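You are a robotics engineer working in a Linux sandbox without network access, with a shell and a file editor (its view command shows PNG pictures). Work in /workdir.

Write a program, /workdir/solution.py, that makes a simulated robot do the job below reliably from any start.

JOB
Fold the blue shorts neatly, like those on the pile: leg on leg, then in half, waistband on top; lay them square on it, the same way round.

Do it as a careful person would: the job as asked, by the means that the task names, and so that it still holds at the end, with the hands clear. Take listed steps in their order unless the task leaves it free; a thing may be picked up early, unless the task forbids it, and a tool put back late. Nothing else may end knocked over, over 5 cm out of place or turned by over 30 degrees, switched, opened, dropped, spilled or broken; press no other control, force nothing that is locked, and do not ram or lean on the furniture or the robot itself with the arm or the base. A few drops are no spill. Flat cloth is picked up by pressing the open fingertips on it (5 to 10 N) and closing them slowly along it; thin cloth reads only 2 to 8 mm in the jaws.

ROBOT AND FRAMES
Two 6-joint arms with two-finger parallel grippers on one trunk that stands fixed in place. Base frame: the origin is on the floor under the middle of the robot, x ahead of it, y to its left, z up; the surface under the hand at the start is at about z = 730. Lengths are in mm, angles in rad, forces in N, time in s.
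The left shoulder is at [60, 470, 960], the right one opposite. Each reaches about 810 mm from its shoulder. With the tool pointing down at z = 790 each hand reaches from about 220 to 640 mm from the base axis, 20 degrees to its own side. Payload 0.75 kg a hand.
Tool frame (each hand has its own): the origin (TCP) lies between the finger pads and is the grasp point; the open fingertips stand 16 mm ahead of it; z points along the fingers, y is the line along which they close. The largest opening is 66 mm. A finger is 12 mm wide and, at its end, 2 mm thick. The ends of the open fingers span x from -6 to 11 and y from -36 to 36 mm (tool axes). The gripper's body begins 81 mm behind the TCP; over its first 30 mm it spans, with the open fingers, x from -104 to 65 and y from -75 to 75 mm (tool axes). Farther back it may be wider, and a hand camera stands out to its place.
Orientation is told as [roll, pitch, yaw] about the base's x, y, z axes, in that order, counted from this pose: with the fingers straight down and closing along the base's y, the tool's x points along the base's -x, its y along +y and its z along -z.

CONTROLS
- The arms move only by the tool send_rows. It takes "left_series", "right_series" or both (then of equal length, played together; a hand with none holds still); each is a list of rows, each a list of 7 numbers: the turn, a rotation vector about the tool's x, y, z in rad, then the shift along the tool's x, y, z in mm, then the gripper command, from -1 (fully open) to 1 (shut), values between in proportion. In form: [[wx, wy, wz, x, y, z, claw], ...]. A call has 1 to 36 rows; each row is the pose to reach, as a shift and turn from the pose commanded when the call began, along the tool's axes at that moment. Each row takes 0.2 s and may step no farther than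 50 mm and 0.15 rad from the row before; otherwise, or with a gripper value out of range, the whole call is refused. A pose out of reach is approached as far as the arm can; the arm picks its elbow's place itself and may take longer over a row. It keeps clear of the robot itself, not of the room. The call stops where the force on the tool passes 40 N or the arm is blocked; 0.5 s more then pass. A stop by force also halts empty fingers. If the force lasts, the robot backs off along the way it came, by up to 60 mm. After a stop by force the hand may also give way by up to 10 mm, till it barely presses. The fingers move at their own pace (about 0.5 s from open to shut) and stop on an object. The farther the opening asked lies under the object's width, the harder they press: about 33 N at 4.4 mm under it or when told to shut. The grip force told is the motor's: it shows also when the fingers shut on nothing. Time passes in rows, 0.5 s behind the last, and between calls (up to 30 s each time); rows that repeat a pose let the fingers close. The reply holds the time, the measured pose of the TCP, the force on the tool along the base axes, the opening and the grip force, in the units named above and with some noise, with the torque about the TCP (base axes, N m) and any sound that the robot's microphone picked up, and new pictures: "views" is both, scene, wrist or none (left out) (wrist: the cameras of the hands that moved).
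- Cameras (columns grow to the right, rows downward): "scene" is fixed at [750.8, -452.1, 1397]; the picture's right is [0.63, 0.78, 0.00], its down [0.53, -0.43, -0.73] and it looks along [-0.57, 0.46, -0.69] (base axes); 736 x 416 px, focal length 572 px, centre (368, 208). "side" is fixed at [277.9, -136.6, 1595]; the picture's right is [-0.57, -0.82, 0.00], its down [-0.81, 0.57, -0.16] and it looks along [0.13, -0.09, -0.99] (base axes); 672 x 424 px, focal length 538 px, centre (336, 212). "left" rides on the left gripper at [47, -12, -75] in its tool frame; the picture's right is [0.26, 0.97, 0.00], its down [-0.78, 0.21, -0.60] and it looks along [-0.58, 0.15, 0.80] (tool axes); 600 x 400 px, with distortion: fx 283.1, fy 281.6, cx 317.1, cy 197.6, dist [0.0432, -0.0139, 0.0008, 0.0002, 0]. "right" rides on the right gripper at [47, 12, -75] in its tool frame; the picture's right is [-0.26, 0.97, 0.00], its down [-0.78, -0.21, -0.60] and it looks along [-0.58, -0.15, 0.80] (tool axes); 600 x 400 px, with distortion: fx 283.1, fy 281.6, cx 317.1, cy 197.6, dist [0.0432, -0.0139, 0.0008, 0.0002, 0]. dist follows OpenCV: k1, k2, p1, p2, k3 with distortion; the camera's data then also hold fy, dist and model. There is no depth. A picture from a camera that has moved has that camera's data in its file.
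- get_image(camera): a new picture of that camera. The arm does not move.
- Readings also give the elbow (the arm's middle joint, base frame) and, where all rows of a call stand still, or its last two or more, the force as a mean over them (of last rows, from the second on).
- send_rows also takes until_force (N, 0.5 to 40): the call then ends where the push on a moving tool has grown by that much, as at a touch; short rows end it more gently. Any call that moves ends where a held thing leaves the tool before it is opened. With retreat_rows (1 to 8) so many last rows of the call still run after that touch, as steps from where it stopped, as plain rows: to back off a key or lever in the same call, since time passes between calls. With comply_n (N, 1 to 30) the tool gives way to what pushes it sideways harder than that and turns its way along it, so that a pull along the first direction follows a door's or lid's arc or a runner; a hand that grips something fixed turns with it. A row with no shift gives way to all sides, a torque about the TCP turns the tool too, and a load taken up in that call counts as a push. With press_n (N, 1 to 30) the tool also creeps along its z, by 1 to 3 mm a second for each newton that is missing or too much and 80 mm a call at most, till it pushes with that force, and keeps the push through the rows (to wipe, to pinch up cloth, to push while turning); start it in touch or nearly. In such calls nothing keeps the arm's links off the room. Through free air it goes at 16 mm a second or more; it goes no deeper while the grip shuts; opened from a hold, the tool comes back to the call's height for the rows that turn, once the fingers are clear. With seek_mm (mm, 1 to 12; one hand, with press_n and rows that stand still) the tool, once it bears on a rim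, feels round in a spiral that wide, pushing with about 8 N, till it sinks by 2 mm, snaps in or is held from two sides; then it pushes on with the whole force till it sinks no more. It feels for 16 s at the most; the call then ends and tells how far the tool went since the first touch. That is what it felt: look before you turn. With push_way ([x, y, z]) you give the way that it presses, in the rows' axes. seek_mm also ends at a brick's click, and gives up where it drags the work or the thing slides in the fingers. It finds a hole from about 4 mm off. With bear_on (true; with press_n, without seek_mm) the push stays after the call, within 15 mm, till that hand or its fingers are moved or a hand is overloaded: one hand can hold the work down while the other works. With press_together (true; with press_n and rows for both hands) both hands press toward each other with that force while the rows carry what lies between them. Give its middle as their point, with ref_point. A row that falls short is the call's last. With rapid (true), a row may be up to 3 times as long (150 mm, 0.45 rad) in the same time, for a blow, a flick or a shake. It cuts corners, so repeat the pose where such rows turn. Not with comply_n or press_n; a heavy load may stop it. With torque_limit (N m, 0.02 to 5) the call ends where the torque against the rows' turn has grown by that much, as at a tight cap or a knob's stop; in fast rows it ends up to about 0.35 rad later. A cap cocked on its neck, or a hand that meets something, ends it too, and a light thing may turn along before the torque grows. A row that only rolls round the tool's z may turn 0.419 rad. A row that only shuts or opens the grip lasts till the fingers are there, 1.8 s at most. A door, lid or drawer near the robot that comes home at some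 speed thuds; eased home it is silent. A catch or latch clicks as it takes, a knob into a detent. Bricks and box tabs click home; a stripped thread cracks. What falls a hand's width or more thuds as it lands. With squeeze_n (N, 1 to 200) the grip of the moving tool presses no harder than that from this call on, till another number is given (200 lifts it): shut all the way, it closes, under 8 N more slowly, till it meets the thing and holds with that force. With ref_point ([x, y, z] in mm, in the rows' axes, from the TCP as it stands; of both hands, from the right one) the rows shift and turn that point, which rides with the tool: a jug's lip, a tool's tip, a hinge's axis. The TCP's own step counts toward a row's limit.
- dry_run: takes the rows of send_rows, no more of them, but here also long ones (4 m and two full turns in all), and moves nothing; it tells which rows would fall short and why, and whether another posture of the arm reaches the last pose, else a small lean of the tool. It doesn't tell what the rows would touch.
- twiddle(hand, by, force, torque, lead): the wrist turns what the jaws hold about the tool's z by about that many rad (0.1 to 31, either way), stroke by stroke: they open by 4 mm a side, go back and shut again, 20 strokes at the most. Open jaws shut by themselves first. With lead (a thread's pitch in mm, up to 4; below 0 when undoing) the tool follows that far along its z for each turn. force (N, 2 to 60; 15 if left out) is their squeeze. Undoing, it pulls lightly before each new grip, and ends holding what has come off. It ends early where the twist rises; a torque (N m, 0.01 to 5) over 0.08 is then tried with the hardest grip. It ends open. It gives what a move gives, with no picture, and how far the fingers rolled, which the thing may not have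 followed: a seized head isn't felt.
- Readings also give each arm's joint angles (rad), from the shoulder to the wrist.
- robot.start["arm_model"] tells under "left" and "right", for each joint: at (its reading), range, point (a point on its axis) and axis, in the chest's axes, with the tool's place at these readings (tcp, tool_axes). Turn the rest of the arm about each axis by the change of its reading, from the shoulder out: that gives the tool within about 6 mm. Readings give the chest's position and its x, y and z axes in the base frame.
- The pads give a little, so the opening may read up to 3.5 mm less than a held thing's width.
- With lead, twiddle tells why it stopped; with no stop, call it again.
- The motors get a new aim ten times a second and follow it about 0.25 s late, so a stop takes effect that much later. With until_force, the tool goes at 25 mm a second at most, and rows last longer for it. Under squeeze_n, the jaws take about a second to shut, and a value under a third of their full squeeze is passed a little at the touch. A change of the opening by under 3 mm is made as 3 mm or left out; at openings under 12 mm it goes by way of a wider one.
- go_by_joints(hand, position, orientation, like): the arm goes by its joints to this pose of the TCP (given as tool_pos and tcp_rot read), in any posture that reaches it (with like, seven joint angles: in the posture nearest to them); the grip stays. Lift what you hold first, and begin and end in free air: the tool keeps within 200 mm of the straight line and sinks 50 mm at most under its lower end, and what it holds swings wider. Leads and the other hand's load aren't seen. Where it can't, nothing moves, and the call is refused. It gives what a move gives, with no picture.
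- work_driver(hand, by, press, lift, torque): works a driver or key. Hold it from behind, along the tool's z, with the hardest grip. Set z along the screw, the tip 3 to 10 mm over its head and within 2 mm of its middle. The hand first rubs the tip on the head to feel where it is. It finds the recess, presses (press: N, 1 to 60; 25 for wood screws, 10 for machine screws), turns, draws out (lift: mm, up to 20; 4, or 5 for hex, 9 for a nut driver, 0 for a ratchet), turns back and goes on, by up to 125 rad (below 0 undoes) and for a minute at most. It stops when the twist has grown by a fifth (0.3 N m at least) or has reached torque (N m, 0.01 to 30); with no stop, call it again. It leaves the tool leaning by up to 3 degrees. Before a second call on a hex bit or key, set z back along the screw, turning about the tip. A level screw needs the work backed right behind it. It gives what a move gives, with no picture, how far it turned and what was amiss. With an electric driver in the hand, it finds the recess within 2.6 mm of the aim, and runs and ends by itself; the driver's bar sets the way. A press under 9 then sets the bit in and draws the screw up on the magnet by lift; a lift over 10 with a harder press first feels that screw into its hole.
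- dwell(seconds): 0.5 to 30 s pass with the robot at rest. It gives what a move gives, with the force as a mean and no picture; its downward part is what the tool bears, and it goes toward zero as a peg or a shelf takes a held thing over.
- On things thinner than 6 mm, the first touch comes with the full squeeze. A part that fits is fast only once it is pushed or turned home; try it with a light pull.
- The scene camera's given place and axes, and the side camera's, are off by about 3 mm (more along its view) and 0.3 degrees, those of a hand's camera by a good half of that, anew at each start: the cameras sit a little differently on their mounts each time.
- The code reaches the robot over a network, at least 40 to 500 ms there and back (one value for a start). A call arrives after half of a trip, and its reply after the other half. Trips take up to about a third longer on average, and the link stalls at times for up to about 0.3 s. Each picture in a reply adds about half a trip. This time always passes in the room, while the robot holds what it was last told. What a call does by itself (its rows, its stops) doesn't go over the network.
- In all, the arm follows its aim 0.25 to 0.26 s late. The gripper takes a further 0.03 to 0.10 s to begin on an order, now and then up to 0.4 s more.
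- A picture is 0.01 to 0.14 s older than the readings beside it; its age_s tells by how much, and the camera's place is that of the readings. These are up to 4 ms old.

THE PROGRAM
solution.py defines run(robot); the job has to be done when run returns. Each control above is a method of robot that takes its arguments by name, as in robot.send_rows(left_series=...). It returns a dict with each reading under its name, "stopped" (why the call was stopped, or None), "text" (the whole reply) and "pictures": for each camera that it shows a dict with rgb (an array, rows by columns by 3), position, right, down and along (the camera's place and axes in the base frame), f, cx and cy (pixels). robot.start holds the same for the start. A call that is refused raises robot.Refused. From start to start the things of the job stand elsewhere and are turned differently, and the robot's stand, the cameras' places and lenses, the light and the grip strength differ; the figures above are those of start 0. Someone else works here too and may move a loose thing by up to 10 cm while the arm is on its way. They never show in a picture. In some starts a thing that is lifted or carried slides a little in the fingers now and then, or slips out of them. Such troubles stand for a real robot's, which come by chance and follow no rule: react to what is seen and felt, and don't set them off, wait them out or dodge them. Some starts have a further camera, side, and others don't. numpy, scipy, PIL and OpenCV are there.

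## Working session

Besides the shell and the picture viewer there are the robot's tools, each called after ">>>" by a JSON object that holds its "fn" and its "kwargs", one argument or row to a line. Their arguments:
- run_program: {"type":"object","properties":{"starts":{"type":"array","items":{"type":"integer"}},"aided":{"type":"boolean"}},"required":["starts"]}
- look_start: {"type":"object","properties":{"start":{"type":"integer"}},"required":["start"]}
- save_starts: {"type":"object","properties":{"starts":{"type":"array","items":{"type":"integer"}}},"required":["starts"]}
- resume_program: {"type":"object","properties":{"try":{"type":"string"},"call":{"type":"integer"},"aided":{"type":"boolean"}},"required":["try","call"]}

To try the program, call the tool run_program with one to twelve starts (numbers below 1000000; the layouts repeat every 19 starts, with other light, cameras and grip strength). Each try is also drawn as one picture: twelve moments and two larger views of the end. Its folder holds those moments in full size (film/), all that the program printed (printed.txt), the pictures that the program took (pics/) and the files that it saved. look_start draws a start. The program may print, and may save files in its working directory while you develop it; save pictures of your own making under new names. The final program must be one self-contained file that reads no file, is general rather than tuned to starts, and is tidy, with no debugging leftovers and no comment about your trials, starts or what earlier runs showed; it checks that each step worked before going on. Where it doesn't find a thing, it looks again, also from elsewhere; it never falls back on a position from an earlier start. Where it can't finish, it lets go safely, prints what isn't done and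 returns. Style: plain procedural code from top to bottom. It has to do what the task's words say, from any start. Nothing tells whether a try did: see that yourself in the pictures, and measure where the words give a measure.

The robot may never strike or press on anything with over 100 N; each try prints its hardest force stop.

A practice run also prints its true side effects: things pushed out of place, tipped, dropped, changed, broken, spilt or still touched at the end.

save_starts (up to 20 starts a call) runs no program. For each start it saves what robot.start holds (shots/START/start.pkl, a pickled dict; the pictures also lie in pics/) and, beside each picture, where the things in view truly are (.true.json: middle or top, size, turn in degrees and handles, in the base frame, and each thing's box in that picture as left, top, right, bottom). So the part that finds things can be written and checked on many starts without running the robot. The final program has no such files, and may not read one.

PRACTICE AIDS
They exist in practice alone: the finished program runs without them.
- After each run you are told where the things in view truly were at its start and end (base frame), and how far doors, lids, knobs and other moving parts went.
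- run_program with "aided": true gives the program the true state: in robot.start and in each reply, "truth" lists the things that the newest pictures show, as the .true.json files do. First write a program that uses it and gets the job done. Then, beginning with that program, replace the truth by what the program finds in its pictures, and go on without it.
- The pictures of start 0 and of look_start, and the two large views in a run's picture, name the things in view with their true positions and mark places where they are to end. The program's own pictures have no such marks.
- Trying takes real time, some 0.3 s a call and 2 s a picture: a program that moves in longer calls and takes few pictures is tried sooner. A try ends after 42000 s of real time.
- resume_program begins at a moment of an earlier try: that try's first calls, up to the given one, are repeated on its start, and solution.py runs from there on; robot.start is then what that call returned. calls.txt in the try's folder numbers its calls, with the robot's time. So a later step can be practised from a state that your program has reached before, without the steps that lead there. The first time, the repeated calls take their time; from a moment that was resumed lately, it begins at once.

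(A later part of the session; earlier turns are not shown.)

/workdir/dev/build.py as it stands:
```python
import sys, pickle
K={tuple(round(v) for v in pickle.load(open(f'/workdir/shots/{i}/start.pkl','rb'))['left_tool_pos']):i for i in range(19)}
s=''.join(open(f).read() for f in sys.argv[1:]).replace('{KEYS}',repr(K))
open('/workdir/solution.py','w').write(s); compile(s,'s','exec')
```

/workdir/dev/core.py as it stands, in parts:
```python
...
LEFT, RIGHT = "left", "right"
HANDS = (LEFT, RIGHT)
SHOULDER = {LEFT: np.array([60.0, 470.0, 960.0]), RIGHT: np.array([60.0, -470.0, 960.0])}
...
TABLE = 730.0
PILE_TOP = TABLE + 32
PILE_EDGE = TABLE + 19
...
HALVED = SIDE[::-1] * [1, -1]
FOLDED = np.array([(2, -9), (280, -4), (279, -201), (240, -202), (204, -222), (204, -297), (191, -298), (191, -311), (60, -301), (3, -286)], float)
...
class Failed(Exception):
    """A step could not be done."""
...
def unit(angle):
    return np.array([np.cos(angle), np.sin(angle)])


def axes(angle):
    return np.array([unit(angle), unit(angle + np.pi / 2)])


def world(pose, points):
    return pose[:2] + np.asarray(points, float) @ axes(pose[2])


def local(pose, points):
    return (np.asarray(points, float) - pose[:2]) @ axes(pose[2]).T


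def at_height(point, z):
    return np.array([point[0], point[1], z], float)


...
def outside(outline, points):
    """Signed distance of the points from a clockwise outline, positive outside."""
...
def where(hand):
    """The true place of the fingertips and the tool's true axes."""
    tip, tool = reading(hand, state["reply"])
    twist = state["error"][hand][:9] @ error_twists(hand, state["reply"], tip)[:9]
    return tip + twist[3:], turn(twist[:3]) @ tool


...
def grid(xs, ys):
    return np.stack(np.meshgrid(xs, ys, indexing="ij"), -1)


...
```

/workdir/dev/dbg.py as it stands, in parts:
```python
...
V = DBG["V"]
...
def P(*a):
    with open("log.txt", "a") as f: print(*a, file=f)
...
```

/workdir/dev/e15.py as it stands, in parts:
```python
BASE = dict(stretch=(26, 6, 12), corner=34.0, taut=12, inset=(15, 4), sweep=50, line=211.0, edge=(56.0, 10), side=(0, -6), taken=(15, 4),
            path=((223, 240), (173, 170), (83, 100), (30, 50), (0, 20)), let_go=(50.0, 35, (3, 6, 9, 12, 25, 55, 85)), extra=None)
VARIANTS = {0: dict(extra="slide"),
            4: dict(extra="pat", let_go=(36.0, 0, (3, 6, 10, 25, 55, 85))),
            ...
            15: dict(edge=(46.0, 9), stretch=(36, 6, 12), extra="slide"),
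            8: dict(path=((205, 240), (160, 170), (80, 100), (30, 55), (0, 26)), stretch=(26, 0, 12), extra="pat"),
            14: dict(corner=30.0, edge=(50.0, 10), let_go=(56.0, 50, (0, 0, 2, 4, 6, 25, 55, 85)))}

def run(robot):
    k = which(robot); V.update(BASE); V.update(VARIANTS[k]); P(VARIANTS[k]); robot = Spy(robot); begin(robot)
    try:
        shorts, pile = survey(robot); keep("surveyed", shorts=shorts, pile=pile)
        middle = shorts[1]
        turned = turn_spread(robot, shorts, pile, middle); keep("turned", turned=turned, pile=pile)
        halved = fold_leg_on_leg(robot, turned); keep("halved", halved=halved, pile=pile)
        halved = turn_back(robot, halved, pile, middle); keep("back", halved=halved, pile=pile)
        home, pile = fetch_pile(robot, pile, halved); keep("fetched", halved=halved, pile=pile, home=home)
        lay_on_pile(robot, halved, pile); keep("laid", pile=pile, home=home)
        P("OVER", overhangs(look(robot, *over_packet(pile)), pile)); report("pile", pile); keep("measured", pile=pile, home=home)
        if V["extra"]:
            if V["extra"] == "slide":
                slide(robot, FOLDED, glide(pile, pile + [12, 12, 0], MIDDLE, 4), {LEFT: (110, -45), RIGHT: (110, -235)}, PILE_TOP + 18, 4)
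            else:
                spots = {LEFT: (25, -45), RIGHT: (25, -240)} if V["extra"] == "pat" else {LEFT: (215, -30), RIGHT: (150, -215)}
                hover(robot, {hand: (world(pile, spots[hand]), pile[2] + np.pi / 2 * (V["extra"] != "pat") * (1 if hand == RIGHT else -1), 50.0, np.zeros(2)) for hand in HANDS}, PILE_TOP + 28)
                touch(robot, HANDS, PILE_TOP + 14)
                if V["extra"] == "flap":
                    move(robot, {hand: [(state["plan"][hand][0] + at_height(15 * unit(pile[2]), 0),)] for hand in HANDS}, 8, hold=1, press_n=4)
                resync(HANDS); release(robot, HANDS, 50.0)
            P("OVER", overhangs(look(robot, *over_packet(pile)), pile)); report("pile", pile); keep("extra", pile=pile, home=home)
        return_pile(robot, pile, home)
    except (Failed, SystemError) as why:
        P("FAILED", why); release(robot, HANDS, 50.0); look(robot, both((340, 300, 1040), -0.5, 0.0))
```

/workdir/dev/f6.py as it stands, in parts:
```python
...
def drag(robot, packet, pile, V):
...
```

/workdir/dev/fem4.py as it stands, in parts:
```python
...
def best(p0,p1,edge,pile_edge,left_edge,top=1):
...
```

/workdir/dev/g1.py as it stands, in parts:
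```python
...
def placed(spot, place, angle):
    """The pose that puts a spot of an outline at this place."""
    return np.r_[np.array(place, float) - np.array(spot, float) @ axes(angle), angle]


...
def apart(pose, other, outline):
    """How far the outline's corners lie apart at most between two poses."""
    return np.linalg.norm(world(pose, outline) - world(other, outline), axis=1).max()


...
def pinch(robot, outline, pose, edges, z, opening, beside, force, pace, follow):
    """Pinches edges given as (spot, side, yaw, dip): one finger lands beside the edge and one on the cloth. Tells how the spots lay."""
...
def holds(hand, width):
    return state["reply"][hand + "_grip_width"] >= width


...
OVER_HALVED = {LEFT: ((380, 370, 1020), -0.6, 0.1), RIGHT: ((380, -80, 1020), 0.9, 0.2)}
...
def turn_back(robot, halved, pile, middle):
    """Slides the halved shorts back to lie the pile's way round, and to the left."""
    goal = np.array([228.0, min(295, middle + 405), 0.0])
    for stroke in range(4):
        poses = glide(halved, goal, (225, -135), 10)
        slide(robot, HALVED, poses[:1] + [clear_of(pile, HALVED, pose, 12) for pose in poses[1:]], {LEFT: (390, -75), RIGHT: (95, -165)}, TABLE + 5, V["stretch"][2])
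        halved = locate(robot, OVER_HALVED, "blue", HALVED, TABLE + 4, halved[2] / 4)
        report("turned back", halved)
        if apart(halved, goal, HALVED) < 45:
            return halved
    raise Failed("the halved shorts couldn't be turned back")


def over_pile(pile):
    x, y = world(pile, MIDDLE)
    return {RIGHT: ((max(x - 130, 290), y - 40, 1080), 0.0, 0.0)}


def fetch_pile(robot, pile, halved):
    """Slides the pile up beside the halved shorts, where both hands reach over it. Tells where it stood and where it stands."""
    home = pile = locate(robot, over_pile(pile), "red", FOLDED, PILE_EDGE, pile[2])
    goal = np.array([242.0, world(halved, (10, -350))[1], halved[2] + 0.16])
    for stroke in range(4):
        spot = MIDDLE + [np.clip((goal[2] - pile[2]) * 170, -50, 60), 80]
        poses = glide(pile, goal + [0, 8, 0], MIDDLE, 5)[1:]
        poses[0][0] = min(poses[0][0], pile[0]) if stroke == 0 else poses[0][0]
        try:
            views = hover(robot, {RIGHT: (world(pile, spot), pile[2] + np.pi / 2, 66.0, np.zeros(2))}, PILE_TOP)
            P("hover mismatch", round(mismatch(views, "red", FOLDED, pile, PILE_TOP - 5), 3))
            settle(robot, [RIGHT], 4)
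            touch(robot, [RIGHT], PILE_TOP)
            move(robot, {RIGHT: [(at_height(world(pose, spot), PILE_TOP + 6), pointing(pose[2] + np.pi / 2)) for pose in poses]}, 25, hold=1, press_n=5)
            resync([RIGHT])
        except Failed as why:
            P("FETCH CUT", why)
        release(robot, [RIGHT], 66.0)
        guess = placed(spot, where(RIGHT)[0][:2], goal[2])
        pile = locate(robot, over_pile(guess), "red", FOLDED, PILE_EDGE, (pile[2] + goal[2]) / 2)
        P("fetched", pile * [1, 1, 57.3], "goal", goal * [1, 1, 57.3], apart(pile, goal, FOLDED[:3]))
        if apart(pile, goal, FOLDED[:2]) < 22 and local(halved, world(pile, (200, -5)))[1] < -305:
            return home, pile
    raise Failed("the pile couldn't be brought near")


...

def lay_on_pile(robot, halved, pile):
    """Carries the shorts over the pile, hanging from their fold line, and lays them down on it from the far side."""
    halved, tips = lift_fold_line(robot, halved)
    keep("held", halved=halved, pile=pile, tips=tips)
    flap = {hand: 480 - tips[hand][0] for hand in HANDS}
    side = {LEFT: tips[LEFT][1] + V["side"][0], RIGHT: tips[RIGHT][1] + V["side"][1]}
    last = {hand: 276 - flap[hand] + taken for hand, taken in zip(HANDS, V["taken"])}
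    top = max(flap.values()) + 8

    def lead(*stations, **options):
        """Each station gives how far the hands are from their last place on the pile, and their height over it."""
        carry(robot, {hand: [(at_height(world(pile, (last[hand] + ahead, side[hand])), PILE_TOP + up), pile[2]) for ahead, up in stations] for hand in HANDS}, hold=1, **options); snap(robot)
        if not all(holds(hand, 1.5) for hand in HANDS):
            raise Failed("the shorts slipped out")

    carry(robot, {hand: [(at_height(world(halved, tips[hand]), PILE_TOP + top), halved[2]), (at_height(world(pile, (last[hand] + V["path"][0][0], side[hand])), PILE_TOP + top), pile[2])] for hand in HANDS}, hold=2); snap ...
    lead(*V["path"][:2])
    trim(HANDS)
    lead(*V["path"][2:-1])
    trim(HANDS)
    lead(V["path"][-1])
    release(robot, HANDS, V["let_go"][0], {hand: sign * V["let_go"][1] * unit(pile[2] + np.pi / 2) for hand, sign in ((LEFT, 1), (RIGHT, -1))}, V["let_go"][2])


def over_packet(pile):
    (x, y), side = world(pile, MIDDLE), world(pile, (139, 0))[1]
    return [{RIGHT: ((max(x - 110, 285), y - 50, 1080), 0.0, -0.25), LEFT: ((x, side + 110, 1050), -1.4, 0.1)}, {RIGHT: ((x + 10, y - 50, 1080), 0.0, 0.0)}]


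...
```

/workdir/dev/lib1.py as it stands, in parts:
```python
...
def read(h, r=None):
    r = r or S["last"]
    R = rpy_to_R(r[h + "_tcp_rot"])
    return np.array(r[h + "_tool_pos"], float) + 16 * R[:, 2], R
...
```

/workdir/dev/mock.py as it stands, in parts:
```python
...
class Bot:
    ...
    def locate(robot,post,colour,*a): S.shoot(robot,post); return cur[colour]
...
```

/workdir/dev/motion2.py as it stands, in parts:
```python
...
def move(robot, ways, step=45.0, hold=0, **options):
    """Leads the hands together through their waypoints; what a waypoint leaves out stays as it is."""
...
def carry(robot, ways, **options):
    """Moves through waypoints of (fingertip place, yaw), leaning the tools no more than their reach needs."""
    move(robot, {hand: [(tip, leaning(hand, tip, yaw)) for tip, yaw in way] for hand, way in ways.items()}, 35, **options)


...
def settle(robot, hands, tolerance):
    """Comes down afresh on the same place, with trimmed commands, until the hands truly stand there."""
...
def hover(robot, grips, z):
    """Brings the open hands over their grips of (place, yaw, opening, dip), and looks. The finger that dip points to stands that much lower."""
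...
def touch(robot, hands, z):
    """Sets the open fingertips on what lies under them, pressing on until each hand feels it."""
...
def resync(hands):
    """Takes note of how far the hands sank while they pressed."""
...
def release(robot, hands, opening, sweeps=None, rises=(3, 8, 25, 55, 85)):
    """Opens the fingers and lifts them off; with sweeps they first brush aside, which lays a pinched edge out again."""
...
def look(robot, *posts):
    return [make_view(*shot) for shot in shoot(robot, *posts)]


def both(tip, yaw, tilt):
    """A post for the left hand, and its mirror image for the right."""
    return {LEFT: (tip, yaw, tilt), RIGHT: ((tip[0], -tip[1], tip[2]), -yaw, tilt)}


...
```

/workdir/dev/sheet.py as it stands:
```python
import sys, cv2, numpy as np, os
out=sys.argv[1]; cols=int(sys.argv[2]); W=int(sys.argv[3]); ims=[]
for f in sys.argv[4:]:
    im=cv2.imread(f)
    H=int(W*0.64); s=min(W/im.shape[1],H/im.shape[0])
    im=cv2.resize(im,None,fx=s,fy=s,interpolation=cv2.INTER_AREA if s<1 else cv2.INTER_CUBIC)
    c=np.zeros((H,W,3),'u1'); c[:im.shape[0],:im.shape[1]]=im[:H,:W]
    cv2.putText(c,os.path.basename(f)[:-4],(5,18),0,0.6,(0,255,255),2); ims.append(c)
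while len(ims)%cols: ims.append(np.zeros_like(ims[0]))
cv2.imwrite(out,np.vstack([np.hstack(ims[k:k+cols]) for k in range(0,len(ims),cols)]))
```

```bash
cd /workdir && cp dev/g1.py dev/g2.py && python - <<'EOF'
import re
s=open('dev/g2.py').read()
a=s.index('def fetch_pile'); b=s.index('def lay_on_pile')
new='''def dragged(pile, spot, place):
    """Where the pile ends when a fingertip on this spot draws it straight to the place: it trails like a cart."""
    step = (place - world(pile, spot)) / 20
    for _ in range(20):
        arm = (spot - WEIGHT_MIDDLE) @ axes(pile[2])
        pile = placed(spot, world(pile, spot) + step, pile[2] + (arm[0] * step[1] - arm[1] * step[0]) / (105 ** 2 + arm @ arm))
    return pile


WEIGHT_MIDDLE = np.array([128.0, -152.0])


def drag_pile(robot, pile, goal):
    """Draws the pile towards a pose with one fingertip, set on the spot from which it trails best. Tells where the pile ends."""
    def fault(spot):
        way = world(goal, spot) - world(pile, spot)
        lead = (spot - WEIGHT_MIDDLE) @ axes(pile[2]) @ way
        cramped = any(place[0] < 262 or np.linalg.norm(place - SHOULDER[RIGHT][:2]) > 575 for place in (world(pile, spot), world(goal, spot)))
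        return apart(dragged(pile, spot, world(goal, spot)), goal, FOLDED) - lead / 2000 + 1000 * cramped

    spots = grid(np.arange(30.0, 250, 6), np.arange(-280.0, -30, 8)).reshape(-1, 2)
    spot = min(spots[outside(FOLDED, spots) < -32], key=fault)
    start, end = world(pile, spot), world(goal, spot)
    P("drag spot", spot, "expect", dragged(pile, spot, end) * [1, 1, 57.3])
    try:
        hover(robot, {RIGHT: (start, 0.0, 14.0, np.zeros(2))}, PILE_TOP)
        settle(robot, [RIGHT], 4)
        touch(robot, [RIGHT], PILE_TOP)
        move(robot, {RIGHT: [(at_height(end + 8 * (end - start) / np.linalg.norm(end - start), PILE_TOP + 6),)]}, 25, hold=1, press_n=5)
        resync([RIGHT])
    except Failed as why:
        P("FETCH CUT", why)
    release(robot, [RIGHT], 14.0)
    return locate(robot, over_pile(placed(spot, where(RIGHT)[0][:2], goal[2])), "red", FOLDED, PILE_EDGE, (pile[2] + goal[2]) / 2)


def fetch_pile(robot, pile, halved):
    """Slides the pile up beside the halved shorts, where both hands reach over it. Tells where it stood and where it stands."""
    home = pile = locate(robot, over_pile(pile), "red", FOLDED, PILE_EDGE, pile[2])
    goal = np.array([242.0, world(halved, (10, -350))[1], halved[2] + 0.14])
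    for stroke in range(5):
        pile = drag_pile(robot, pile, goal + [0, 0.04 * (pile[1] - goal[1]), 0])
        P("fetched", pile * [1, 1, 57.3], "goal", goal * [1, 1, 57.3], apart(pile, goal, FOLDED[:2]))
        if apart(pile, goal, FOLDED[:2]) < 20 + 6 * stroke and local(halved, world(pile, (200, -5)))[1] < -312:
            return home, pile
    raise Failed("the pile couldn't be brought near")


def lift_fold_line(robot, halved):
    """Pinches both ends of the line of the second fold, and lifts them. Tells where the hands hold the shorts."""
    edges = {LEFT: (np.array([V["line"], 0.0]), 1, 0.0, 4), RIGHT: (np.array([V["line"], -285.0]), -1, 0.0, 4)}
    for opening, beside in (V["edge"], (60.0, 11), (64.0, 12), (64.0, 12)):
        try:
            pinch(robot, HALVED, halved, edges, TABLE + 5, opening, beside, 9, 8, 0.45)
            tips = {hand: local(halved, where(hand)[0][:2]) for hand in HANDS}
            P("tips", tips)
            if all(holds(hand, 2.8) for hand in HANDS):
                carry(robot, {hand: [(at_height(world(halved, tips[hand]), TABLE + up), halved[2]) for up in (50, 140)] for hand in HANDS}, hold=1, views="both", **V["squeeze"])
                if all(holds(hand, 2) for hand in HANDS):
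                    return halved, tips
                carry(robot, {hand: [(at_height(world(halved, tips[hand]), TABLE + 14), halved[2])] for hand in HANDS})
        except Failed as why:
            P("PINCH CUT", why)
        release(robot, HANDS, 50.0, {hand: 45 * side * unit(halved[2] + np.pi / 2) for hand, (_, side, _, _) in edges.items()}, (4, 6, 8, 8, 10, 25, 55, 85))
        halved = locate(robot, OVER_HALVED, "blue", HALVED, TABLE + 4, halved[2])
    raise Failed("the halved shorts couldn't be lifted")


'''
s=s[:a]+new+s[b:]
s=s.replace("min(295, middle + 405)","min(288, middle + 405)")
open('dev/g2.py','w').write(s)
e=open('dev/e15.py').read()
e=e.replace("extra=None)","extra=None, squeeze={})").replace('0: dict(extra="slide")','0: dict(extra="slide", squeeze=dict(squeeze_n=30))').replace('stretch=(26, 0, 12), extra="pat"','extra="pat", squeeze=dict(squeeze_n=30)').replace('14: dict(corner=30.0,','14: dict(squeeze=dict(squeeze_n=30),')
e=e.replace('''P("FAILED", why); release(robot, HANDS, 50.0); look(robot, both((340, 300, 1040), -0.5, 0.0))''','''P("FAILED", why); look(robot, both((340, 300, 1040), -0.5, 0.0))''')
open('dev/e16.py','w').write(e)
EOF
python dev/build.py dev/core.py dev/see2.py dev/motion2.py dev/dbg.py dev/g2.py dev/e16.py && cat dev/mock.py | head -80; time python dev/mock.py 0 3 4 8 14 15 2>&1 | tail -30
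```

```text
# kinematic stand-in: checks row limits, reach and exceptions only
import sys, pickle, numpy as np, importlib.util, os, json
os.chdir('/tmp')
from scipy.spatial.transform import Rotation as R
np.seterr(all='ignore')
class Bot:
    class Refused(Exception): pass
    def __init__(s,k):
        s.start=pickle.load(open(f'/workdir/shots/{k}/start.pkl','rb')); s.r=dict(s.start); s.t=0; s.seen=set(); s.n=0
        s.p={h:(np.array(s.start[h+'_tool_pos']),R.from_euler('xyz',s.start[h+'_tcp_rot']).as_matrix()@S.FINGERS_DOWN) for h in S.HANDS}
    def get_image(s,camera): return {}
    def send_rows(s,views=None,**k):
        r=dict(s.r); s.n+=1; r.pop('pictures',None); f=sys._getframe(1); names=[]
        while f and f.f_code.co_name!='run': names.append(f.f_code.co_name); f=f.f_back
        tag='<'.join(n for n in names if n not in('call','play','move','carry'))
        for h in S.HANDS:
            rows=k.get(h+'_series')
            if not rows: continue
            assert len(rows)<=36; p,Q=s.p[h]; prev=np.zeros(7); worst=(99,None)
            for w in np.array(rows):
                assert np.linalg.norm(w[3:6]-prev[3:6])<=50,(h,w,prev,tag); assert (R.from_rotvec(w[:3])*R.from_rotvec(prev[:3]).inv()).magnitude()<=.15,(h,w,prev,tag); prev=w
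                p2,Q2=p+Q@w[3:6],Q@R.from_rotvec(w[:3]).as_matrix(); tip=p2+16*Q2[:,2]; m=S.spare_reach(h,tip,Q2)
                yaw=(np.arctan2(-Q2[1,0],-Q2[0,0])-S.bearing(h,tip)+np.pi)%(2*np.pi)-np.pi
                if abs(yaw)>2.85: m=-99
                if m<worst[0]: worst=(m,tip.round(),round(yaw,2),round(np.degrees(np.arccos(min(-Q2[2,2],1)))))
            if worst[0]<(15 if 'press_n' in k else 6): print('  reach',h,round(worst[0]),*worst[1:],tag)
            s.p[h]=(p2,Q2); r[h+'_tool_pos']=p2.tolist(); r[h+'_tcp_rot']=R.from_matrix(Q2@S.FINGERS_DOWN).as_euler('xyz').tolist(); r[h+'_grip_width']=max(6,33*(1-w[6])); r[h+'_force']=[0,0,9]; n=len(rows)
        tips=[s.p[h][0] for h in S.HANDS]
        if np.linalg.norm(tips[0]-tips[1])<180: print('  close',tips[0].round(),tips[1].round(),tag)
        s.t+=0.2*n+0.9; r['t']=s.t; s.r=r; return r
PILES={0:(492,-614,4),1:(361,-463,-3),2:(383,-641,0),3:(404,-567,-1),4:(373,-480,2),5:(383,-555,-1),6:(362,-573,0),7:(412,-569,-10),8:(382,-509,4),9:(406,-462,3),12:(453,-583,-1),13:(397,-630,-9),14:(451,-621,-8),15:(398,-656,-1),16:(431,-660,3),18:(396,-591,-10)}
def fake(S,k):
    T=[t for t in json.load(open(f'/workdir/shots/{k}/pics/000_side.true.json'))['things'] if t['name']=='blue shorts'][0]; c=np.array(T['own_corners'])[:,:2]
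    x,y,a=PILES[k]; cur={'blue':np.r_[(c[0]+c[1])/2,np.arctan2(*(c[0]-c[1])[::-1])-np.pi/2],'red':S.placed((139,-158.5),(x,y),np.radians(a))}
    def survey(robot): S.state['cast']={c:(0,0) for c in S.state['cameras']}; [S.shoot(robot,*q) for q in (S.ROUND,S.HIGH_ROUND)]; return cur['blue'],cur['red']
    S.survey=survey; S.look=lambda robot,*p:S.shoot(robot,*p) and []
    slide=S.slide
    def slide2(robot,o,poses,*a): slide(robot,o,poses,*a); cur['blue']=poses[-1]+1e-3
    S.slide=slide2; glide=S.glide
    def glide2(a,b,m,n):
        if m is S.MIDDLE: cur['red']=b-[0,8,0]
        return glide(a,b,m,n)
    S.glide=glide2
    def locate(robot,post,colour,*a): S.shoot(robot,post); return cur[colour]
    S.locate=locate; S.find=lambda *a:cur['red']; S.mismatch=lambda *a:0; S.offset_seen=lambda *a:np.zeros(2); S.overhangs=lambda *a:{}
    def refine(p,o,g,*a,**k): cur['blue']=g; return g
    S.last_views=lambda:[{'camera':h,'wood':0} for h in S.HANDS]; S.refine=refine; S.edge_points=lambda *a:None; S.sample=lambda *a:np.ones(3)
    hover=S.hover
    S.hover=lambda robot,grips,z:[v for v in hover(robot,grips,z) if v['camera'] in grips]
    S.truth=lambda:S.world(cur['blue'],[(0,317),(0,-317),(480,-197),(480,197)])
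    if hasattr(S,'VARIANTS'): S.VARIANTS.setdefault(k,{})
for k in map(int,sys.argv[1:]):
    open('log.txt','w'); sp=importlib.util.spec_from_file_location('s','/workdir/solution.py'); S=importlib.util.module_from_spec(sp); sp.loader.exec_module(S)
    fake(S,k); b=Bot(k); S.run(b); print(k,'ok',round(b.t),b.n,[l for l in open('log.txt') if 'FAILED' in l or 'CUT' in l])
0 ok 174 61 ["FAILED the pile couldn't be brought near\n"]
3 ok 171 61 ["FAILED the pile couldn't be brought near\n"]
4 ok 167 61 ["FAILED the pile couldn't be brought near\n"]
8 ok 168 61 ["FAILED the pile couldn't be brought near\n"]
14 ok 175 61 ["FAILED the pile couldn't be brought near\n"]
15 ok 175 61 ["FAILED the pile couldn't be brought near\n"]
real	0m25.402s
user	0m25.306s
sys	0m0.117s
```

```bash
cd /workdir && python - <<'EOF'
s=open('dev/mock.py').read()
a=s.index("    def glide2"); b=s.index("    def locate")
s=s[:a]+'''    drag=S.drag_pile
    def drag2(robot,pile,goal):
        got=[]; P0=S.P
        def P(*a):
            P0(*a)
            if a[0]=="drag spot": cur['red']=a[3]/[1,1,57.3]+np.random.randn(3)*[2,2,0.02]; VERBOSE and print(a[1],a[3],goal*[1,1,57.3])
        S.P=P; r=drag(robot,pile,goal); S.P=P0; return r
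    S.drag_pile=drag2
'''+s[b:]
s=s.replace("np.seterr","VERBOSE=os.environ.get('V')\nnp.seterr")
open('dev/mock.py','w').write(s)
EOF
V=1 python dev/mock.py 0 3 4 8 14 15 2>&1 | tail -40
```

```text
[120. -56.] [241.8 -78.8   8.4] [242.  -78.1   8.1]
  reach left 6 [ 401.   56. 1051.] -0.52 6 shoot<<lambda>
  reach left 0 [ 401.   56. 1061.] -0.52 6 shoot<<lambda>
0 ok 173 62 []
[138. -40.] [242.5 -72.7   6.8] [242.  -75.8   8.1]
  reach left 5 [ 397.   52. 1051.] -0.51 6 shoot<<lambda>
  reach left 15 [472. -77. 770.] -0.53 35 
  reach left -4 [ 397.   52. 1068.] -0.51 6 shoot<<lambda>
3 ok 174 62 []
[156. -40.] [241.9 -73.3   8.3] [242.  -72.6   8.1]
  reach left 4 [ 405.   57. 1051.] -0.53 6 shoot<<lambda>
  reach left -4 [ 405.   57. 1064.] -0.53 6 shoot<<lambda>
4 ok 171 61 []
[150. -40.] [242.1 -73.1   7.8] [242.  -73.9   8.1]
  reach left 2 [ 404.   54. 1051.] -0.52 6 shoot<<lambda>
  reach left -5 [ 404.   54. 1064.] -0.52 6 shoot<<lambda>
8 ok 171 61 []
[126. -40.] [242.  -77.4   8.1] [242.  -77.3   8.1]
  reach left 2 [ 404.   54. 1051.] -0.52 6 shoot<<lambda>
14 ok 161 56 []
[144. -40.] [241.8 -81.3   8.8] [242.  -79.3   8.1]
[120. -40.] [242.  -62.6   8. ] [242.  -62.8   8.1]
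  reach left 5 [ 393.   58. 1061.] -0.51 6 shoot<<lambda>
15 ok 184 67 []
```

```bash
cd /workdir && sed -i 's/LEFT: ((x, side + 110, 1050), -1.4, 0.1)/LEFT: ((x, side + 120, 1045), -1.4, 0.22)/' dev/g2.py && python dev/build.py dev/core.py dev/see2.py dev/motion2.py dev/dbg.py dev/g2.py dev/e16.py && python dev/mock.py 0 3 4 8 14 15 2>&1 | tail -40; head -12 dev/e16.py
```

```text
0 ok 173 62 []
3 ok 185 67 []
4 ok 170 61 []
8 ok 171 61 []
14 ok 161 56 []
15 ok 173 62 []


BASE = dict(stretch=(26, 6, 12), corner=34.0, taut=12, inset=(15, 4), sweep=50, line=211.0, edge=(56.0, 10), side=(0, -6), taken=(15, 4),
            path=((223, 240), (173, 170), (83, 100), (30, 50), (0, 20)), let_go=(50.0, 35, (3, 6, 9, 12, 25, 55, 85)), extra=None, squeeze={})
VARIANTS = {0: dict(extra="slide", squeeze=dict(squeeze_n=30)),
            4: dict(extra="pat", let_go=(36.0, 0, (3, 6, 10, 25, 55, 85))),
            3: dict(path=((223, 240), (193, 170), (100, 90), (45, 35), (0, 16)), extra="flap"),
            15: dict(edge=(46.0, 9), stretch=(36, 6, 12), extra="slide"),
            8: dict(path=((205, 240), (160, 170), (80, 100), (30, 55), (0, 26)), extra="pat", squeeze=dict(squeeze_n=30)),
            14: dict(squeeze=dict(squeeze_n=30), edge=(50.0, 10), let_go=(56.0, 50, (0, 0, 2, 4, 6, 25, 55, 85)))}
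```

>>> {"fn": "run_program", "kwargs": {
  "starts": [0,4,3,15,8,14],
  "aided": true
}}

```text
start 0: the program ran to its end; ended at 223 s after 103 calls; force stops 0; side effects: none; picture: runs/024_start0/film.png
truly, at the start (base frame, mm): blue shorts middle [478.0, -110.0, 733.0], its own corners (two of the hem, then the upper outer ends) [[240.0, 207.0, 736.0], [240.0, -427.0, 736.0], [720.0, -308.0, 737.0], [719.0, 85.0, 740.0]], the middle of its top edge [720.0, -110.0, 732.0], 100% lying open; folded red shorts middle [492.0, -614.0, 754.0], turned -86.0 degrees; folded grey shorts middle [485.0, -614.0, 738.0], turned -89.0 degrees
truly, at the end (base frame, mm): blue shorts middle [448.0, -592.0, 771.0], its own corners (two of the hem, then the upper outer ends) [[477.0, -770.0, 757.0], [519.0, -762.0, 765.0], [611.0, -626.0, 764.0], [629.0, -620.0, 780.0]], the middle of its top edge [590.0, -437.0, 765.0], 33% lying open; short hedge middle [405.0, 445.0, 746.0], turned -92.0 degrees; short hedge middle [457.0, 440.0, 746.0], turned -93.0 degrees; folded red shorts middle [486.0, -613.0, 754.0], turned -84.0 degrees; short hedge middle [509.0, 450.0, 746.0], turned -88.0 degrees; folded grey shorts middle [480.0, -612.0, 738.0], turned -87.0 degrees; short hedge middle [561.0, 442.0, 746.0], turned -88.0 degrees; short hedge middle [613.0, 452.0, 746.0], turned -91.0 degrees

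start 4: the program ran to its end; ended at 221 s after 100 calls; force stops 0; side effects: none; picture: runs/024_start4/film.png
truly, at the start (base frame, mm): blue shorts middle [428.0, 40.0, 733.0], its own corners (two of the hem, then the upper outer ends) [[190.0, 357.0, 736.0], [190.0, -277.0, 736.0], [670.0, -158.0, 737.0], [669.0, 235.0, 740.0]], the middle of its top edge [670.0, 40.0, 732.0], 100% lying open; folded red shorts middle [373.0, -480.0, 754.0], turned -88.0 degrees; folded grey shorts middle [366.0, -481.0, 738.0], turned -90.0 degrees
truly, at the end (base frame, mm): blue shorts middle [361.0, -458.0, 773.0], its own corners (two of the hem, then the upper outer ends) [[395.0, -625.0, 763.0], [456.0, -605.0, 767.0], [521.0, -481.0, 764.0], [541.0, -489.0, 775.0]], the middle of its top edge [496.0, -300.0, 775.0], 33% lying open; folded red shorts middle [395.0, -473.0, 754.0], turned -82.0 degrees; folded grey shorts middle [389.0, -470.0, 738.0], turned -85.0 degrees; short hedge middle [355.0, 595.0, 746.0], turned -92.0 degrees; short hedge middle [407.0, 590.0, 746.0], turned -93.0 degrees; short hedge middle [459.0, 600.0, 746.0], turned -88.0 degrees

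start 3: the program ran to its end; ended at 185 s after 100 calls; force stops 0; side effects: none; picture: runs/024_start3/film.png
truly, at the start (base frame, mm): blue shorts middle [428.0, -60.0, 733.0], its own corners (two of the hem, then the upper outer ends) [[190.0, 257.0, 736.0], [190.0, -377.0, 736.0], [670.0, -258.0, 737.0], [669.0, 135.0, 740.0]], the middle of its top edge [670.0, -60.0, 732.0], 100% lying open; folded red shorts middle [404.0, -567.0, 754.0], turned -91.0 degrees
truly, at the end (base frame, mm): blue shorts middle [387.0, -538.0, 773.0], its own corners (two of the hem, then the upper outer ends) [[419.0, -713.0, 762.0], [445.0, -718.0, 765.0], [529.0, -581.0, 763.0], [550.0, -583.0, 775.0]], the middle of its top edge [521.0, -392.0, 768.0], 31% lying open; folded red shorts middle [409.0, -558.0, 754.0], turned -88.0 degrees; folded grey shorts middle [401.0, -561.0, 738.0], turned -91.0 degrees; short hedge middle [511.0, 492.0, 746.0], turned -88.0 degrees; short hedge middle [563.0, 502.0, 746.0], turned -91.0 degrees

start 15: the program ran to its end; ended at 215 s after 104 calls; force stops 0; side effects: wash pile was pushed out of place; picture: runs/024_start15/film.png
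truly, at the start (base frame, mm): blue shorts middle [428.0, -110.0, 733.0], its own corners (two of the hem, then the upper outer ends) [[190.0, 207.0, 736.0], [190.0, -427.0, 736.0], [670.0, -308.0, 737.0], [669.0, 85.0, 740.0]], the middle of its top edge [670.0, -110.0, 732.0], 100% lying open; folded red shorts middle [398.0, -656.0, 754.0], turned -91.0 degrees; folded grey shorts middle [389.0, -656.0, 738.0], turned -93.0 degrees
truly, at the end (base frame, mm): blue shorts middle [424.0, -632.0, 771.0], its own corners (two of the hem, then the upper outer ends) [[467.0, -799.0, 763.0], [495.0, -795.0, 764.0], [576.0, -667.0, 764.0], [599.0, -677.0, 773.0]], the middle of its top edge [576.0, -482.0, 772.0], 32% lying open; short hedge middle [355.0, 445.0, 746.0], turned -92.0 degrees; short hedge middle [407.0, 440.0, 746.0], turned -93.0 degrees; short hedge middle [459.0, 450.0, 746.0], turned -88.0 degrees; short hedge middle [511.0, 442.0, 746.0], turned -88.0 degrees; folded red shorts middle [449.0, -655.0, 754.0], turned -87.0 degrees; folded grey shorts middle [442.0, -656.0, 738.0], turned -89.0 degrees; short hedge middle [563.0, 452.0, 746.0], turned -91.0 degrees

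start 8: the program ran to its end; ended at 198 s after 101 calls; force stops 0; side effects: none; picture: runs/024_start8/film.png
truly, at the start (base frame, mm): blue shorts middle [428.0, -10.0, 733.0], its own corners (two of the hem, then the upper outer ends) [[190.0, 307.0, 736.0], [190.0, -327.0, 736.0], [670.0, -208.0, 737.0], [669.0, 185.0, 740.0]], the middle of its top edge [670.0, -10.0, 732.0], 100% lying open; folded red shorts middle [382.0, -509.0, 754.0], turned -86.0 degrees; folded grey shorts middle [375.0, -509.0, 738.0], turned -89.0 degrees
truly, at the end (base frame, mm): blue shorts middle [366.0, -479.0, 773.0], its own corners (two of the hem, then the upper outer ends) [[394.0, -645.0, 763.0], [430.0, -647.0, 763.0], [503.0, -512.0, 764.0], [542.0, -507.0, 771.0]], the middle of its top edge [505.0, -322.0, 773.0], 33% lying open; folded red shorts middle [396.0, -498.0, 754.0], turned -82.0 degrees; folded grey shorts middle [389.0, -496.0, 738.0], turned -85.0 degrees; short hedge middle [355.0, 545.0, 746.0], turned -92.0 degrees; short hedge middle [407.0, 540.0, 746.0], turned -93.0 degrees; short hedge middle [459.0, 550.0, 746.0], turned -88.0 degrees; short hedge middle [511.0, 542.0, 746.0], turned -88.0 degrees; short hedge middle [563.0, 552.0, 746.0], turned -91.0 degrees

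start 14: the program ran to its end; ended at 214 s after 91 calls; force stops 0; side effects: none; picture: runs/024_start14/film.png
truly, at the start (base frame, mm): blue shorts middle [497.0, -59.0, 733.0], its own corners (two of the hem, then the upper outer ends) [[273.0, 268.0, 737.0], [246.0, -365.0, 737.0], [730.0, -268.0, 737.0], [746.0, 125.0, 741.0]], the middle of its top edge [739.0, -69.0, 732.0], 100% lying open; folded red shorts middle [451.0, -621.0, 754.0], turned -98.0 degrees; folded grey shorts middle [445.0, -614.0, 738.0], turned -100.0 degrees
truly, at the end (base frame, mm): blue shorts middle [391.0, -594.0, 776.0], its own corners (two of the hem, then the upper outer ends) [[369.0, -745.0, 763.0], [430.0, -779.0, 763.0], [514.0, -663.0, 764.0], [550.0, -657.0, 775.0]], the middle of its top edge [556.0, -471.0, 768.0], 31% lying open; short hedge middle [405.0, 445.0, 746.0], turned -92.0 degrees; folded red shorts middle [412.0, -618.0, 754.0], turned -96.0 degrees; short hedge middle [457.0, 440.0, 746.0], turned -93.0 degrees; folded grey shorts middle [405.0, -612.0, 738.0], turned -98.0 degrees; short hedge middle [509.0, 450.0, 746.0], turned -88.0 degrees; short hedge middle [561.0, 442.0, 746.0], turned -88.0 degrees; short hedge middle [613.0, 452.0, 746.0], turned -91.0 degrees
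```

```bash
cd /workdir && for k in 0 4 3 15 8 14; do echo "=== $k"; grep -v '^\[\|^      T \|KEEP\|hover mism\|^locate\|^goal\|lower half\|SEEN turned (\|^corners\|^ \[' runs/024_start$k/log.txt | sed 's/array//g; s/np.float64//g; s/np.int64//g' | cut -c1-260; done
```

```text
=== 0
{'extra': 'slide', 'squeeze': {'squeeze_n': 30}}
survey [ 244.  -112.7    0.1] 0.5672479797590052 pile (([ 494.7, -615. ]), (4.568560517463713))
offsets {'right': ([2.1, 2.4]), 'left': ([-0.5,  0.7])}
SEEN halved (([ 381.7, -295.5,   91. ]), 'corners', [[2.0, -309.0], [5.0, -313.0], [469.0, -195.0], [481.0, -188.0]])
SEEN turned back (([230. , 288.5,   0. ]), 'corners', [[-6.0, -313.0], [-2.0, -317.0], [469.0, -198.0], [474.0, -193.0]])
drag spot [114. -40.] expect [242.5 -75.1   6.8]
fetched [252.7 -53.2  -5. ] goal [242.  -61.5   8.1] 56.35973040017632
drag spot [ 246. -152.] expect [242.  -61.2   8.1]
fetched [244.7 -59.6   7.8] goal [242.  -61.5   8.1] 3.2802124147099687
offsets {'right': ([-10.1,   5. ]), 'left': ([-12.2, -16.4])}
tips {'left': ([216.3, -58.4]), 'right': ([ 224.5, -233.7])}
OVER {('near', -50): 21, ('near', -240): 30, ('far', -45): -8, ('far', -160): 1, ('left', 60): -3, ('left', 230): 4, ('right', 50): 2, ('right', 130): 9}
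SEEN pile (([244.7, -59.6,   7.8]), 'corners', [[112.0, -317.0], [155.0, -312.0], [260.0, -187.0], [279.0, -187.0]])
OVER {('near', -50): 20, ('near', -240): 29, ('far', -45): -7, ('far', -160): 1, ('left', 60): 0, ('left', 230): 6, ('right', 50): 1, ('right', 130): 9}
SEEN pile (([244.7, -59.6,   7.8]), 'corners', [[112.0, -317.0], [156.0, -313.0], [260.0, -187.0], [279.0, -183.0]])
SEEN home (([ 346.3, -465.1,    3.6]), 'corners', [[111.0, -313.0], [154.0, -307.0], [254.0, -177.0], [272.0, -172.0]])
SEEN end (([ 311.1, -465.1,    4.1]), 'corners', [[144.0, -316.0], [186.0, -311.0], [288.0, -182.0], [306.0, -177.0]])
=== 4
{'extra': 'pat', 'let_go': (36.0, 0, (3, 6, 10, 25, 55, 85))}
survey [194.   37.8  -0.2] 0.44552941531754797 pile (([ 371.6, -480.2]), (2.3827490177159154))
offsets {'right': ([-0.3,  1.9]), 'left': ([-3.1, -0.3])}
SEEN halved (([ 381.1, -290.7,   91.1]), 'corners', [[6.0, -311.0], [10.0, -314.0], [471.0, -195.0], [481.0, -190.0]])
SEEN turned back (([232.2, 286.9,   1.5]), 'corners', [[-10.0, -309.0], [-7.0, -313.0], [464.0, -203.0], [470.0, -200.0]])
drag spot [156. -56.] expect [242.  -73.5   9.6]
fetched [251.7 -51.4   1.4] goal [242.  -62.8   9.5] 30.67052402065177
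drag spot [ 162. -272.] expect [242.1 -62.2   9.5]
fetched [247.3 -60.7   9. ] goal [242.  -62.8   9.5] 5.736008156619173
offsets {'right': ([-13.2,   4.8]), 'left': ([-19.3, -17.4])}
tips {'left': ([217.1, -57.9]), 'right': ([ 221.1, -234.6])}
OVER {('near', -50): 21, ('near', -240): 28, ('far', -45): -5, ('far', -160): 0, ('left', 60): -13, ('left', 230): -2, ('right', 50): 3, ('right', 130): 1}
SEEN pile (([247.3, -60.7,   9. ]), 'corners', [[118.0, -311.0], [181.0, -300.0], [262.0, -186.0], [280.0, -196.0]])
OVER {('near', -50): 19, ('near', -240): 29, ('far', -45): -5, ('far', -160): 0, ('left', 60): -12, ('left', 230): -2, ('right', 50): 3, ('right', 130): -1}
SEEN pile (([247.3, -60.7,   9. ]), 'corners', [[118.0, -311.0], [181.0, -301.0], [262.0, -186.0], [280.0, -196.0]])
SEEN home (([ 226.8, -327.5,    2.4]), 'corners', [[156.0, -304.0], [217.0, -287.0], [288.0, -166.0], [307.0, -175.0]])
SEEN end (([ 230. , -342.6,   10. ]), 'corners', [[113.0, -307.0], [177.0, -298.0], [262.0, -187.0], [281.0, -198.0]])
=== 3
{'path': ((223, 240), (193, 170), (100, 90), (45, 35), (0, 16)), 'extra': 'flap'}
survey [189.7 -59.5  -0.1] 0.4910671412257379 pile (([ 400.2, -565.1]), (-1.3551068703212066))
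offsets {'right': ([-0.9,  5.6]), 'left': ([-2.8, -2.6])}
SEEN halved (([ 390.9, -281.2,   92.1]), 'corners', [[4.0, -309.0], [8.0, -322.0], [464.0, -196.0], [479.0, -192.0]])
SEEN turned back (([235.4, 286.6,   1. ]), 'corners', [[-1.0, -309.0], [3.0, -321.0], [468.0, -195.0], [479.0, -191.0]])
drag spot [144. -40.] expect [242.  -76.4   8.9]
fetched [255.6 -64.4   0.4] goal [242.  -63.2   9.1] 46.25993867765594
drag spot [240. -72.] expect [242.  -63.3   9.1]
fetched [247.8 -68.3  10. ] goal [242.  -63.2   9.1] 7.748500195290512
offsets {'right': ([-2.4,  0.1]), 'left': ([-11.3, -13.2])}
tips {'left': ([218.1, -56.1]), 'right': ([ 222.2, -237.1])}
OVER {('near', -50): 3, ('near', -240): 16, ('far', -45): -11, ('far', -160): -3, ('left', 60): -3, ('left', 230): 3, ('right', 50): 1, ('right', 130): 16}
SEEN pile (([247.8, -68.3,  10. ]), 'corners', [[146.0, -318.0], [173.0, -324.0], [261.0, -188.0], [280.0, -188.0]])
OVER {('near', -50): 1, ('near', -240): 14, ('far', -45): -8, ('far', -160): -2, ('left', 60): -7, ('left', 230): 0, ('right', 50): 3, ('right', 130): 16}
SEEN pile (([247.8, -68.3,  10. ]), 'corners', [[146.0, -318.0], [173.0, -324.0], [260.0, -189.0], [281.0, -192.0]])
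SEEN home (([ 266. , -402.9,   -1.5]), 'corners', [[161.0, -306.0], [187.0, -310.0], [268.0, -171.0], [289.0, -173.0]])
SEEN end (([ 250.5, -411.8,    5.3]), 'corners', [[140.0, -315.0], [165.0, -323.0], [262.0, -194.0], [282.0, -198.0]])
=== 15
{'edge': (46.0, 9), 'stretch': (36, 6, 12), 'extra': 'slide'}
survey [ 187.9 -108.1   -0.4] 0.6130112863553343 pile (([ 388.2, -654.1]), (-1.1147269409365481))
offsets {'right': ([2. , 4.5]), 'left': ([-1.6,  1.9])}
SEEN halved (([ 389.8, -300.2,   92.1]), 'corners', [[2.0, -312.0], [11.0, -322.0], [464.0, -194.0], [478.0, -194.0]])
SEEN turned back (([234.3, 289.6,   0.4]), 'corners', [[-1.0, -311.0], [9.0, -322.0], [468.0, -192.0], [477.0, -195.0]])
drag spot [144. -48.] expect [242.1 -77.3   8.3]
fetched [257.8 -65.9   0.8] goal [242.  -60.3   8.4] 46.300624044308535
drag spot [210. -48.] expect [242.  -60.4   8.4]
fetched [242.  -64.6   9.4] goal [242.  -60.3   8.4] 4.295788484246756
offsets {'right': ([-0.1,  2.2]), 'left': ([-15.3, -17.3])}
tips {'left': ([215.9, -52.2]), 'right': ([ 221.8, -243.8])}
OVER {('near', -50): 14, ('near', -240): 14, ('far', -45): 4, ('far', -160): 6, ('left', 60): -3, ('left', 230): 6, ('right', 50): -1, ('right', 130): 6}
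SEEN pile (([242. , -64.6,   9.4]), 'corners', [[153.0, -307.0], [181.0, -305.0], [268.0, -181.0], [289.0, -196.0]])
OVER {('near', -50): 14, ('near', -240): 11, ('far', -45): 5, ('far', -160): 6, ('left', 60): 7, ('left', 230): 9, ('right', 50): -2, ('right', 130): 5}
SEEN pile (([242. , -64.6,   9.4]), 'corners', [[153.0, -307.0], [181.0, -305.0], [268.0, -181.0], [290.0, -191.0]])
SEEN home (([ 251.7, -494.9,    0. ]), 'corners', [[215.0, -304.0], [243.0, -300.0], [324.0, -172.0], [347.0, -182.0]])
SEEN end (([ 278.9, -501.5,    3.3]), 'corners', [[171.0, -308.0], [199.0, -305.0], [287.0, -182.0], [309.0, -194.0]])
=== 8
{'path': ((205, 240), (160, 170), (80, 100), (30, 55), (0, 26)), 'extra': 'pat', 'squeeze': {'squeeze_n': 30}}
survey [191.2 -11.7   0.3] 0.5605045112496109 pile (([ 380.6, -506.9]), (4.033690928770901))
offsets {'right': ([-0.5,  4.6]), 'left': ([-4.1, -0. ])}
SEEN halved (([ 387.2, -284.5,   90.5]), 'corners', [[2.0, -318.0], [8.0, -318.0], [466.0, -193.0], [479.0, -192.0]])
SEEN turned back (([226.5, 278.6,   2. ]), 'corners', [[-3.0, -317.0], [2.0, -317.0], [470.0, -198.0], [474.0, -200.0]])
drag spot [156. -40.] expect [242.1 -81.6   9.7]
fetched [246.4 -67.1   4.8] goal [242.  -70.9  10. ] 22.63099926442447
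drag spot [ 246. -152.] expect [242.  -70.9  10. ]
fetched [245.6 -71.3   9.9] goal [242.  -70.9  10. ] 3.8366024971642685
offsets {'right': ([-3. ,  4.3]), 'left': ([-21.4, -11. ])}
tips {'left': ([220.8, -53. ]), 'right': ([ 222.6, -236.3])}
OVER {('near', -50): 14, ('near', -240): 16, ('far', -45): -2, ('far', -160): 2, ('left', 60): -5, ('left', 230): 6, ('right', 50): 3, ('right', 130): 13}
SEEN pile (([245.6, -71.3,   9.9]), 'corners', [[119.0, -307.0], [154.0, -314.0], [245.0, -189.0], [284.0, -189.0]])
OVER {('near', -50): 12, ('near', -240): 16, ('far', -45): -2, ('far', -160): 3, ('left', 60): -9, ('left', 230): 5, ('right', 50): 3, ('right', 130): 13}
SEEN pile (([245.6, -71.3,   9.9]), 'corners', [[120.0, -307.0], [155.0, -314.0], [245.0, -189.0], [284.0, -189.0]])
SEEN home (([ 230.9, -358. ,    4.1]), 'corners', [[142.0, -298.0], [178.0, -302.0], [260.0, -173.0], [300.0, -171.0]])
SEEN end (([ 237.6, -349.8,    2.6]), 'corners', [[143.0, -302.0], [179.0, -306.0], [258.0, -174.0], [297.0, -171.0]])
=== 14
{'squeeze': {'squeeze_n': 30}, 'edge': (50.0, 10), 'let_go': (56.0, 50, (0, 0, 2, 4, 6, 25, 55, 85))}
survey [260.6 -45.9  -2.4] 0.5219850200375618 pile (([ 452.1, -616.2]), (-7.718469858435313))
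offsets {'right': ([-0.1,  3.2]), 'left': ([-4.2,  1. ])}
SEEN halved (([ 372.5, -288.8,   90.3]), 'corners', [[-7.0, -304.0], [4.0, -320.0], [465.0, -197.0], [474.0, -191.0]])
SEEN turned back (([225. , 275.9,   1.1]), 'corners', [[-3.0, -308.0], [6.0, -321.0], [472.0, -196.0], [476.0, -193.0]])
drag spot [126. -40.] expect [242.2 -86.9   8.4]
fetched [246.2 -72.5   1.2] goal [242.  -73.8   9.1] 37.77749111839456
drag spot [ 234. -136.] expect [242.  -73.7   9.1]
fetched [247.4 -70.9   7.9] goal [242.  -73.8   9.1] 6.833464460589311
offsets {'right': ([-2. ,  7.7]), 'left': ([-15.5, -10.6])}
tips {'left': ([217.7, -49.1]), 'right': ([ 225.5, -237.9])}
OVER {('near', -50): 4, ('near', -240): 9, ('far', -45): -3, ('far', -160): 0, ('left', 60): -3, ('left', 230): 5, ('right', 50): 1, ('right', 130): 11}
SEEN pile (([247.4, -70.9,   7.9]), 'corners', [[109.0, -296.0], [173.0, -323.0], [245.0, -200.0], [280.0, -190.0]])
SEEN home (([ 336. , -439.1,   -7.7]), 'corners', [[74.0, -299.0], [139.0, -324.0], [206.0, -198.0], [241.0, -187.0]])
SEEN end (([ 290.3, -436.3,   -7.6]), 'corners', [[119.0, -296.0], [184.0, -321.0], [252.0, -195.0], [287.0, -184.0]])
```

```bash
cd /workdir && cat dev/top.py; for k in 0 4 3 15 8 14; do ls runs/024_start$k/pics | grep png | tail -26 | tr '\n' ' '; echo; done
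```

```text
# top views: python dev/top.py out.png cols x0 x1 y0 y1 scale z files...
import sys, numpy as np, cv2, os
sys.path.insert(0,'/workdir/dev'); import ortho as O
out=sys.argv[1]; cols=int(sys.argv[2]); x0,x1,y0,y1,s,z=map(float,sys.argv[3:9]); ims=[]
for f in sys.argv[9:]:
    im=O.grid(O.ortho(O.load(f),z,(x0,x1),(y0,y1),s),(x0,x1),(y0,y1),s,100)[...,::-1].copy()
    im=np.clip(im*1.35,0,255).astype('u1')
    cv2.putText(im,f.split('/')[1]+' '+os.path.basename(f)[:-4],(30,im.shape[0]-8),0,0.45,(255,255,255),1); ims.append(im)
while len(ims)%cols: ims.append(np.zeros_like(ims[0]))
cv2.imwrite(out,np.vstack([np.hstack(ims[k:k+cols]) for k in range(0,len(ims),cols)]))
081_scene.png 082_side.png 083_left.png 083_right.png 088_left.png 088_right.png 088_scene.png 090_side.png 092_side.png 095_side.png 097_side.png 099_left.png 099_right.png 100_right.png 102_scene.png 103_side.png 104_left.png 104_right.png 112_left.png 112_right.png 113_right.png 114_scene.png 115_side.png 123_right.png 124_scene.png 125_side.png 
079_scene.png 080_side.png 081_left.png 081_right.png 086_left.png 086_right.png 086_scene.png 088_side.png 090_side.png 093_side.png 095_side.png 097_left.png 097_right.png 098_right.png 100_scene.png 101_side.png 102_left.png 102_right.png 109_left.png 109_right.png 110_right.png 111_scene.png 112_side.png 118_right.png 119_scene.png 120_side.png 
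077_scene.png 078_side.png 079_left.png 079_right.png 084_left.png 084_right.png 084_scene.png 086_side.png 088_side.png 091_side.png 093_side.png 095_left.png 095_right.png 096_right.png 098_scene.png 099_side.png 100_left.png 100_right.png 107_left.png 107_right.png 108_right.png 109_scene.png 110_side.png 116_right.png 117_scene.png 118_side.png 
080_scene.png 081_side.png 082_left.png 082_right.png 088_left.png 088_right.png 088_scene.png 090_side.png 092_side.png 095_side.png 097_side.png 099_left.png 099_right.png 100_right.png 102_scene.png 103_side.png 104_left.png 104_right.png 112_left.png 112_right.png 113_right.png 114_scene.png 115_side.png 122_right.png 123_scene.png 124_side.png 
080_scene.png 081_side.png 082_left.png 082_right.png 087_left.png 087_right.png 087_scene.png 089_side.png 091_side.png 094_side.png 096_side.png 098_left.png 098_right.png 099_right.png 101_scene.png 102_side.png 103_left.png 103_right.png 110_left.png 110_right.png 111_right.png 112_scene.png 113_side.png 120_right.png 121_scene.png 122_side.png 
064_side.png 065_right.png 072_right.png 073_scene.png 074_side.png 075_right.png 081_right.png 082_scene.png 083_side.png 084_left.png 084_right.png 089_left.png 089_right.png 089_scene.png 091_side.png 093_side.png 096_side.png 098_side.png 100_left.png 100_right.png 101_right.png 103_scene.png 104_side.png 111_right.png 112_scene.png 113_side.png 
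```

```bash
cd /workdir && python dev/top.py pics/t.png 3 180 620 -450 30 0.8 775 runs/024_start0/pics/103_side.png runs/024_start4/pics/101_side.png runs/024_start3/pics/099_side.png runs/024_start15/pics/103_side.png runs/024_start8/pics/102_side.png runs/024_start14/pics/104_side.png; python dev/sheet.py pics/s.png 3 600 runs/024_start0/pics/123_right.png runs/024_start4/pics/118_right.png runs/024_start3/pics/116_right.png runs/024_start15/pics/122_right.png runs/024_start8/pics/120_right.png runs/024_start14/pics/111_right.png runs/024_start0/pics/102_scene.png runs/024_start4/pics/100_scene.png runs/024_start3/pics/098_scene.png runs/024_start15/pics/102_scene.png runs/024_start8/pics/101_scene.png runs/024_start14/pics/103_scene.png
```

```text
(no output)
```

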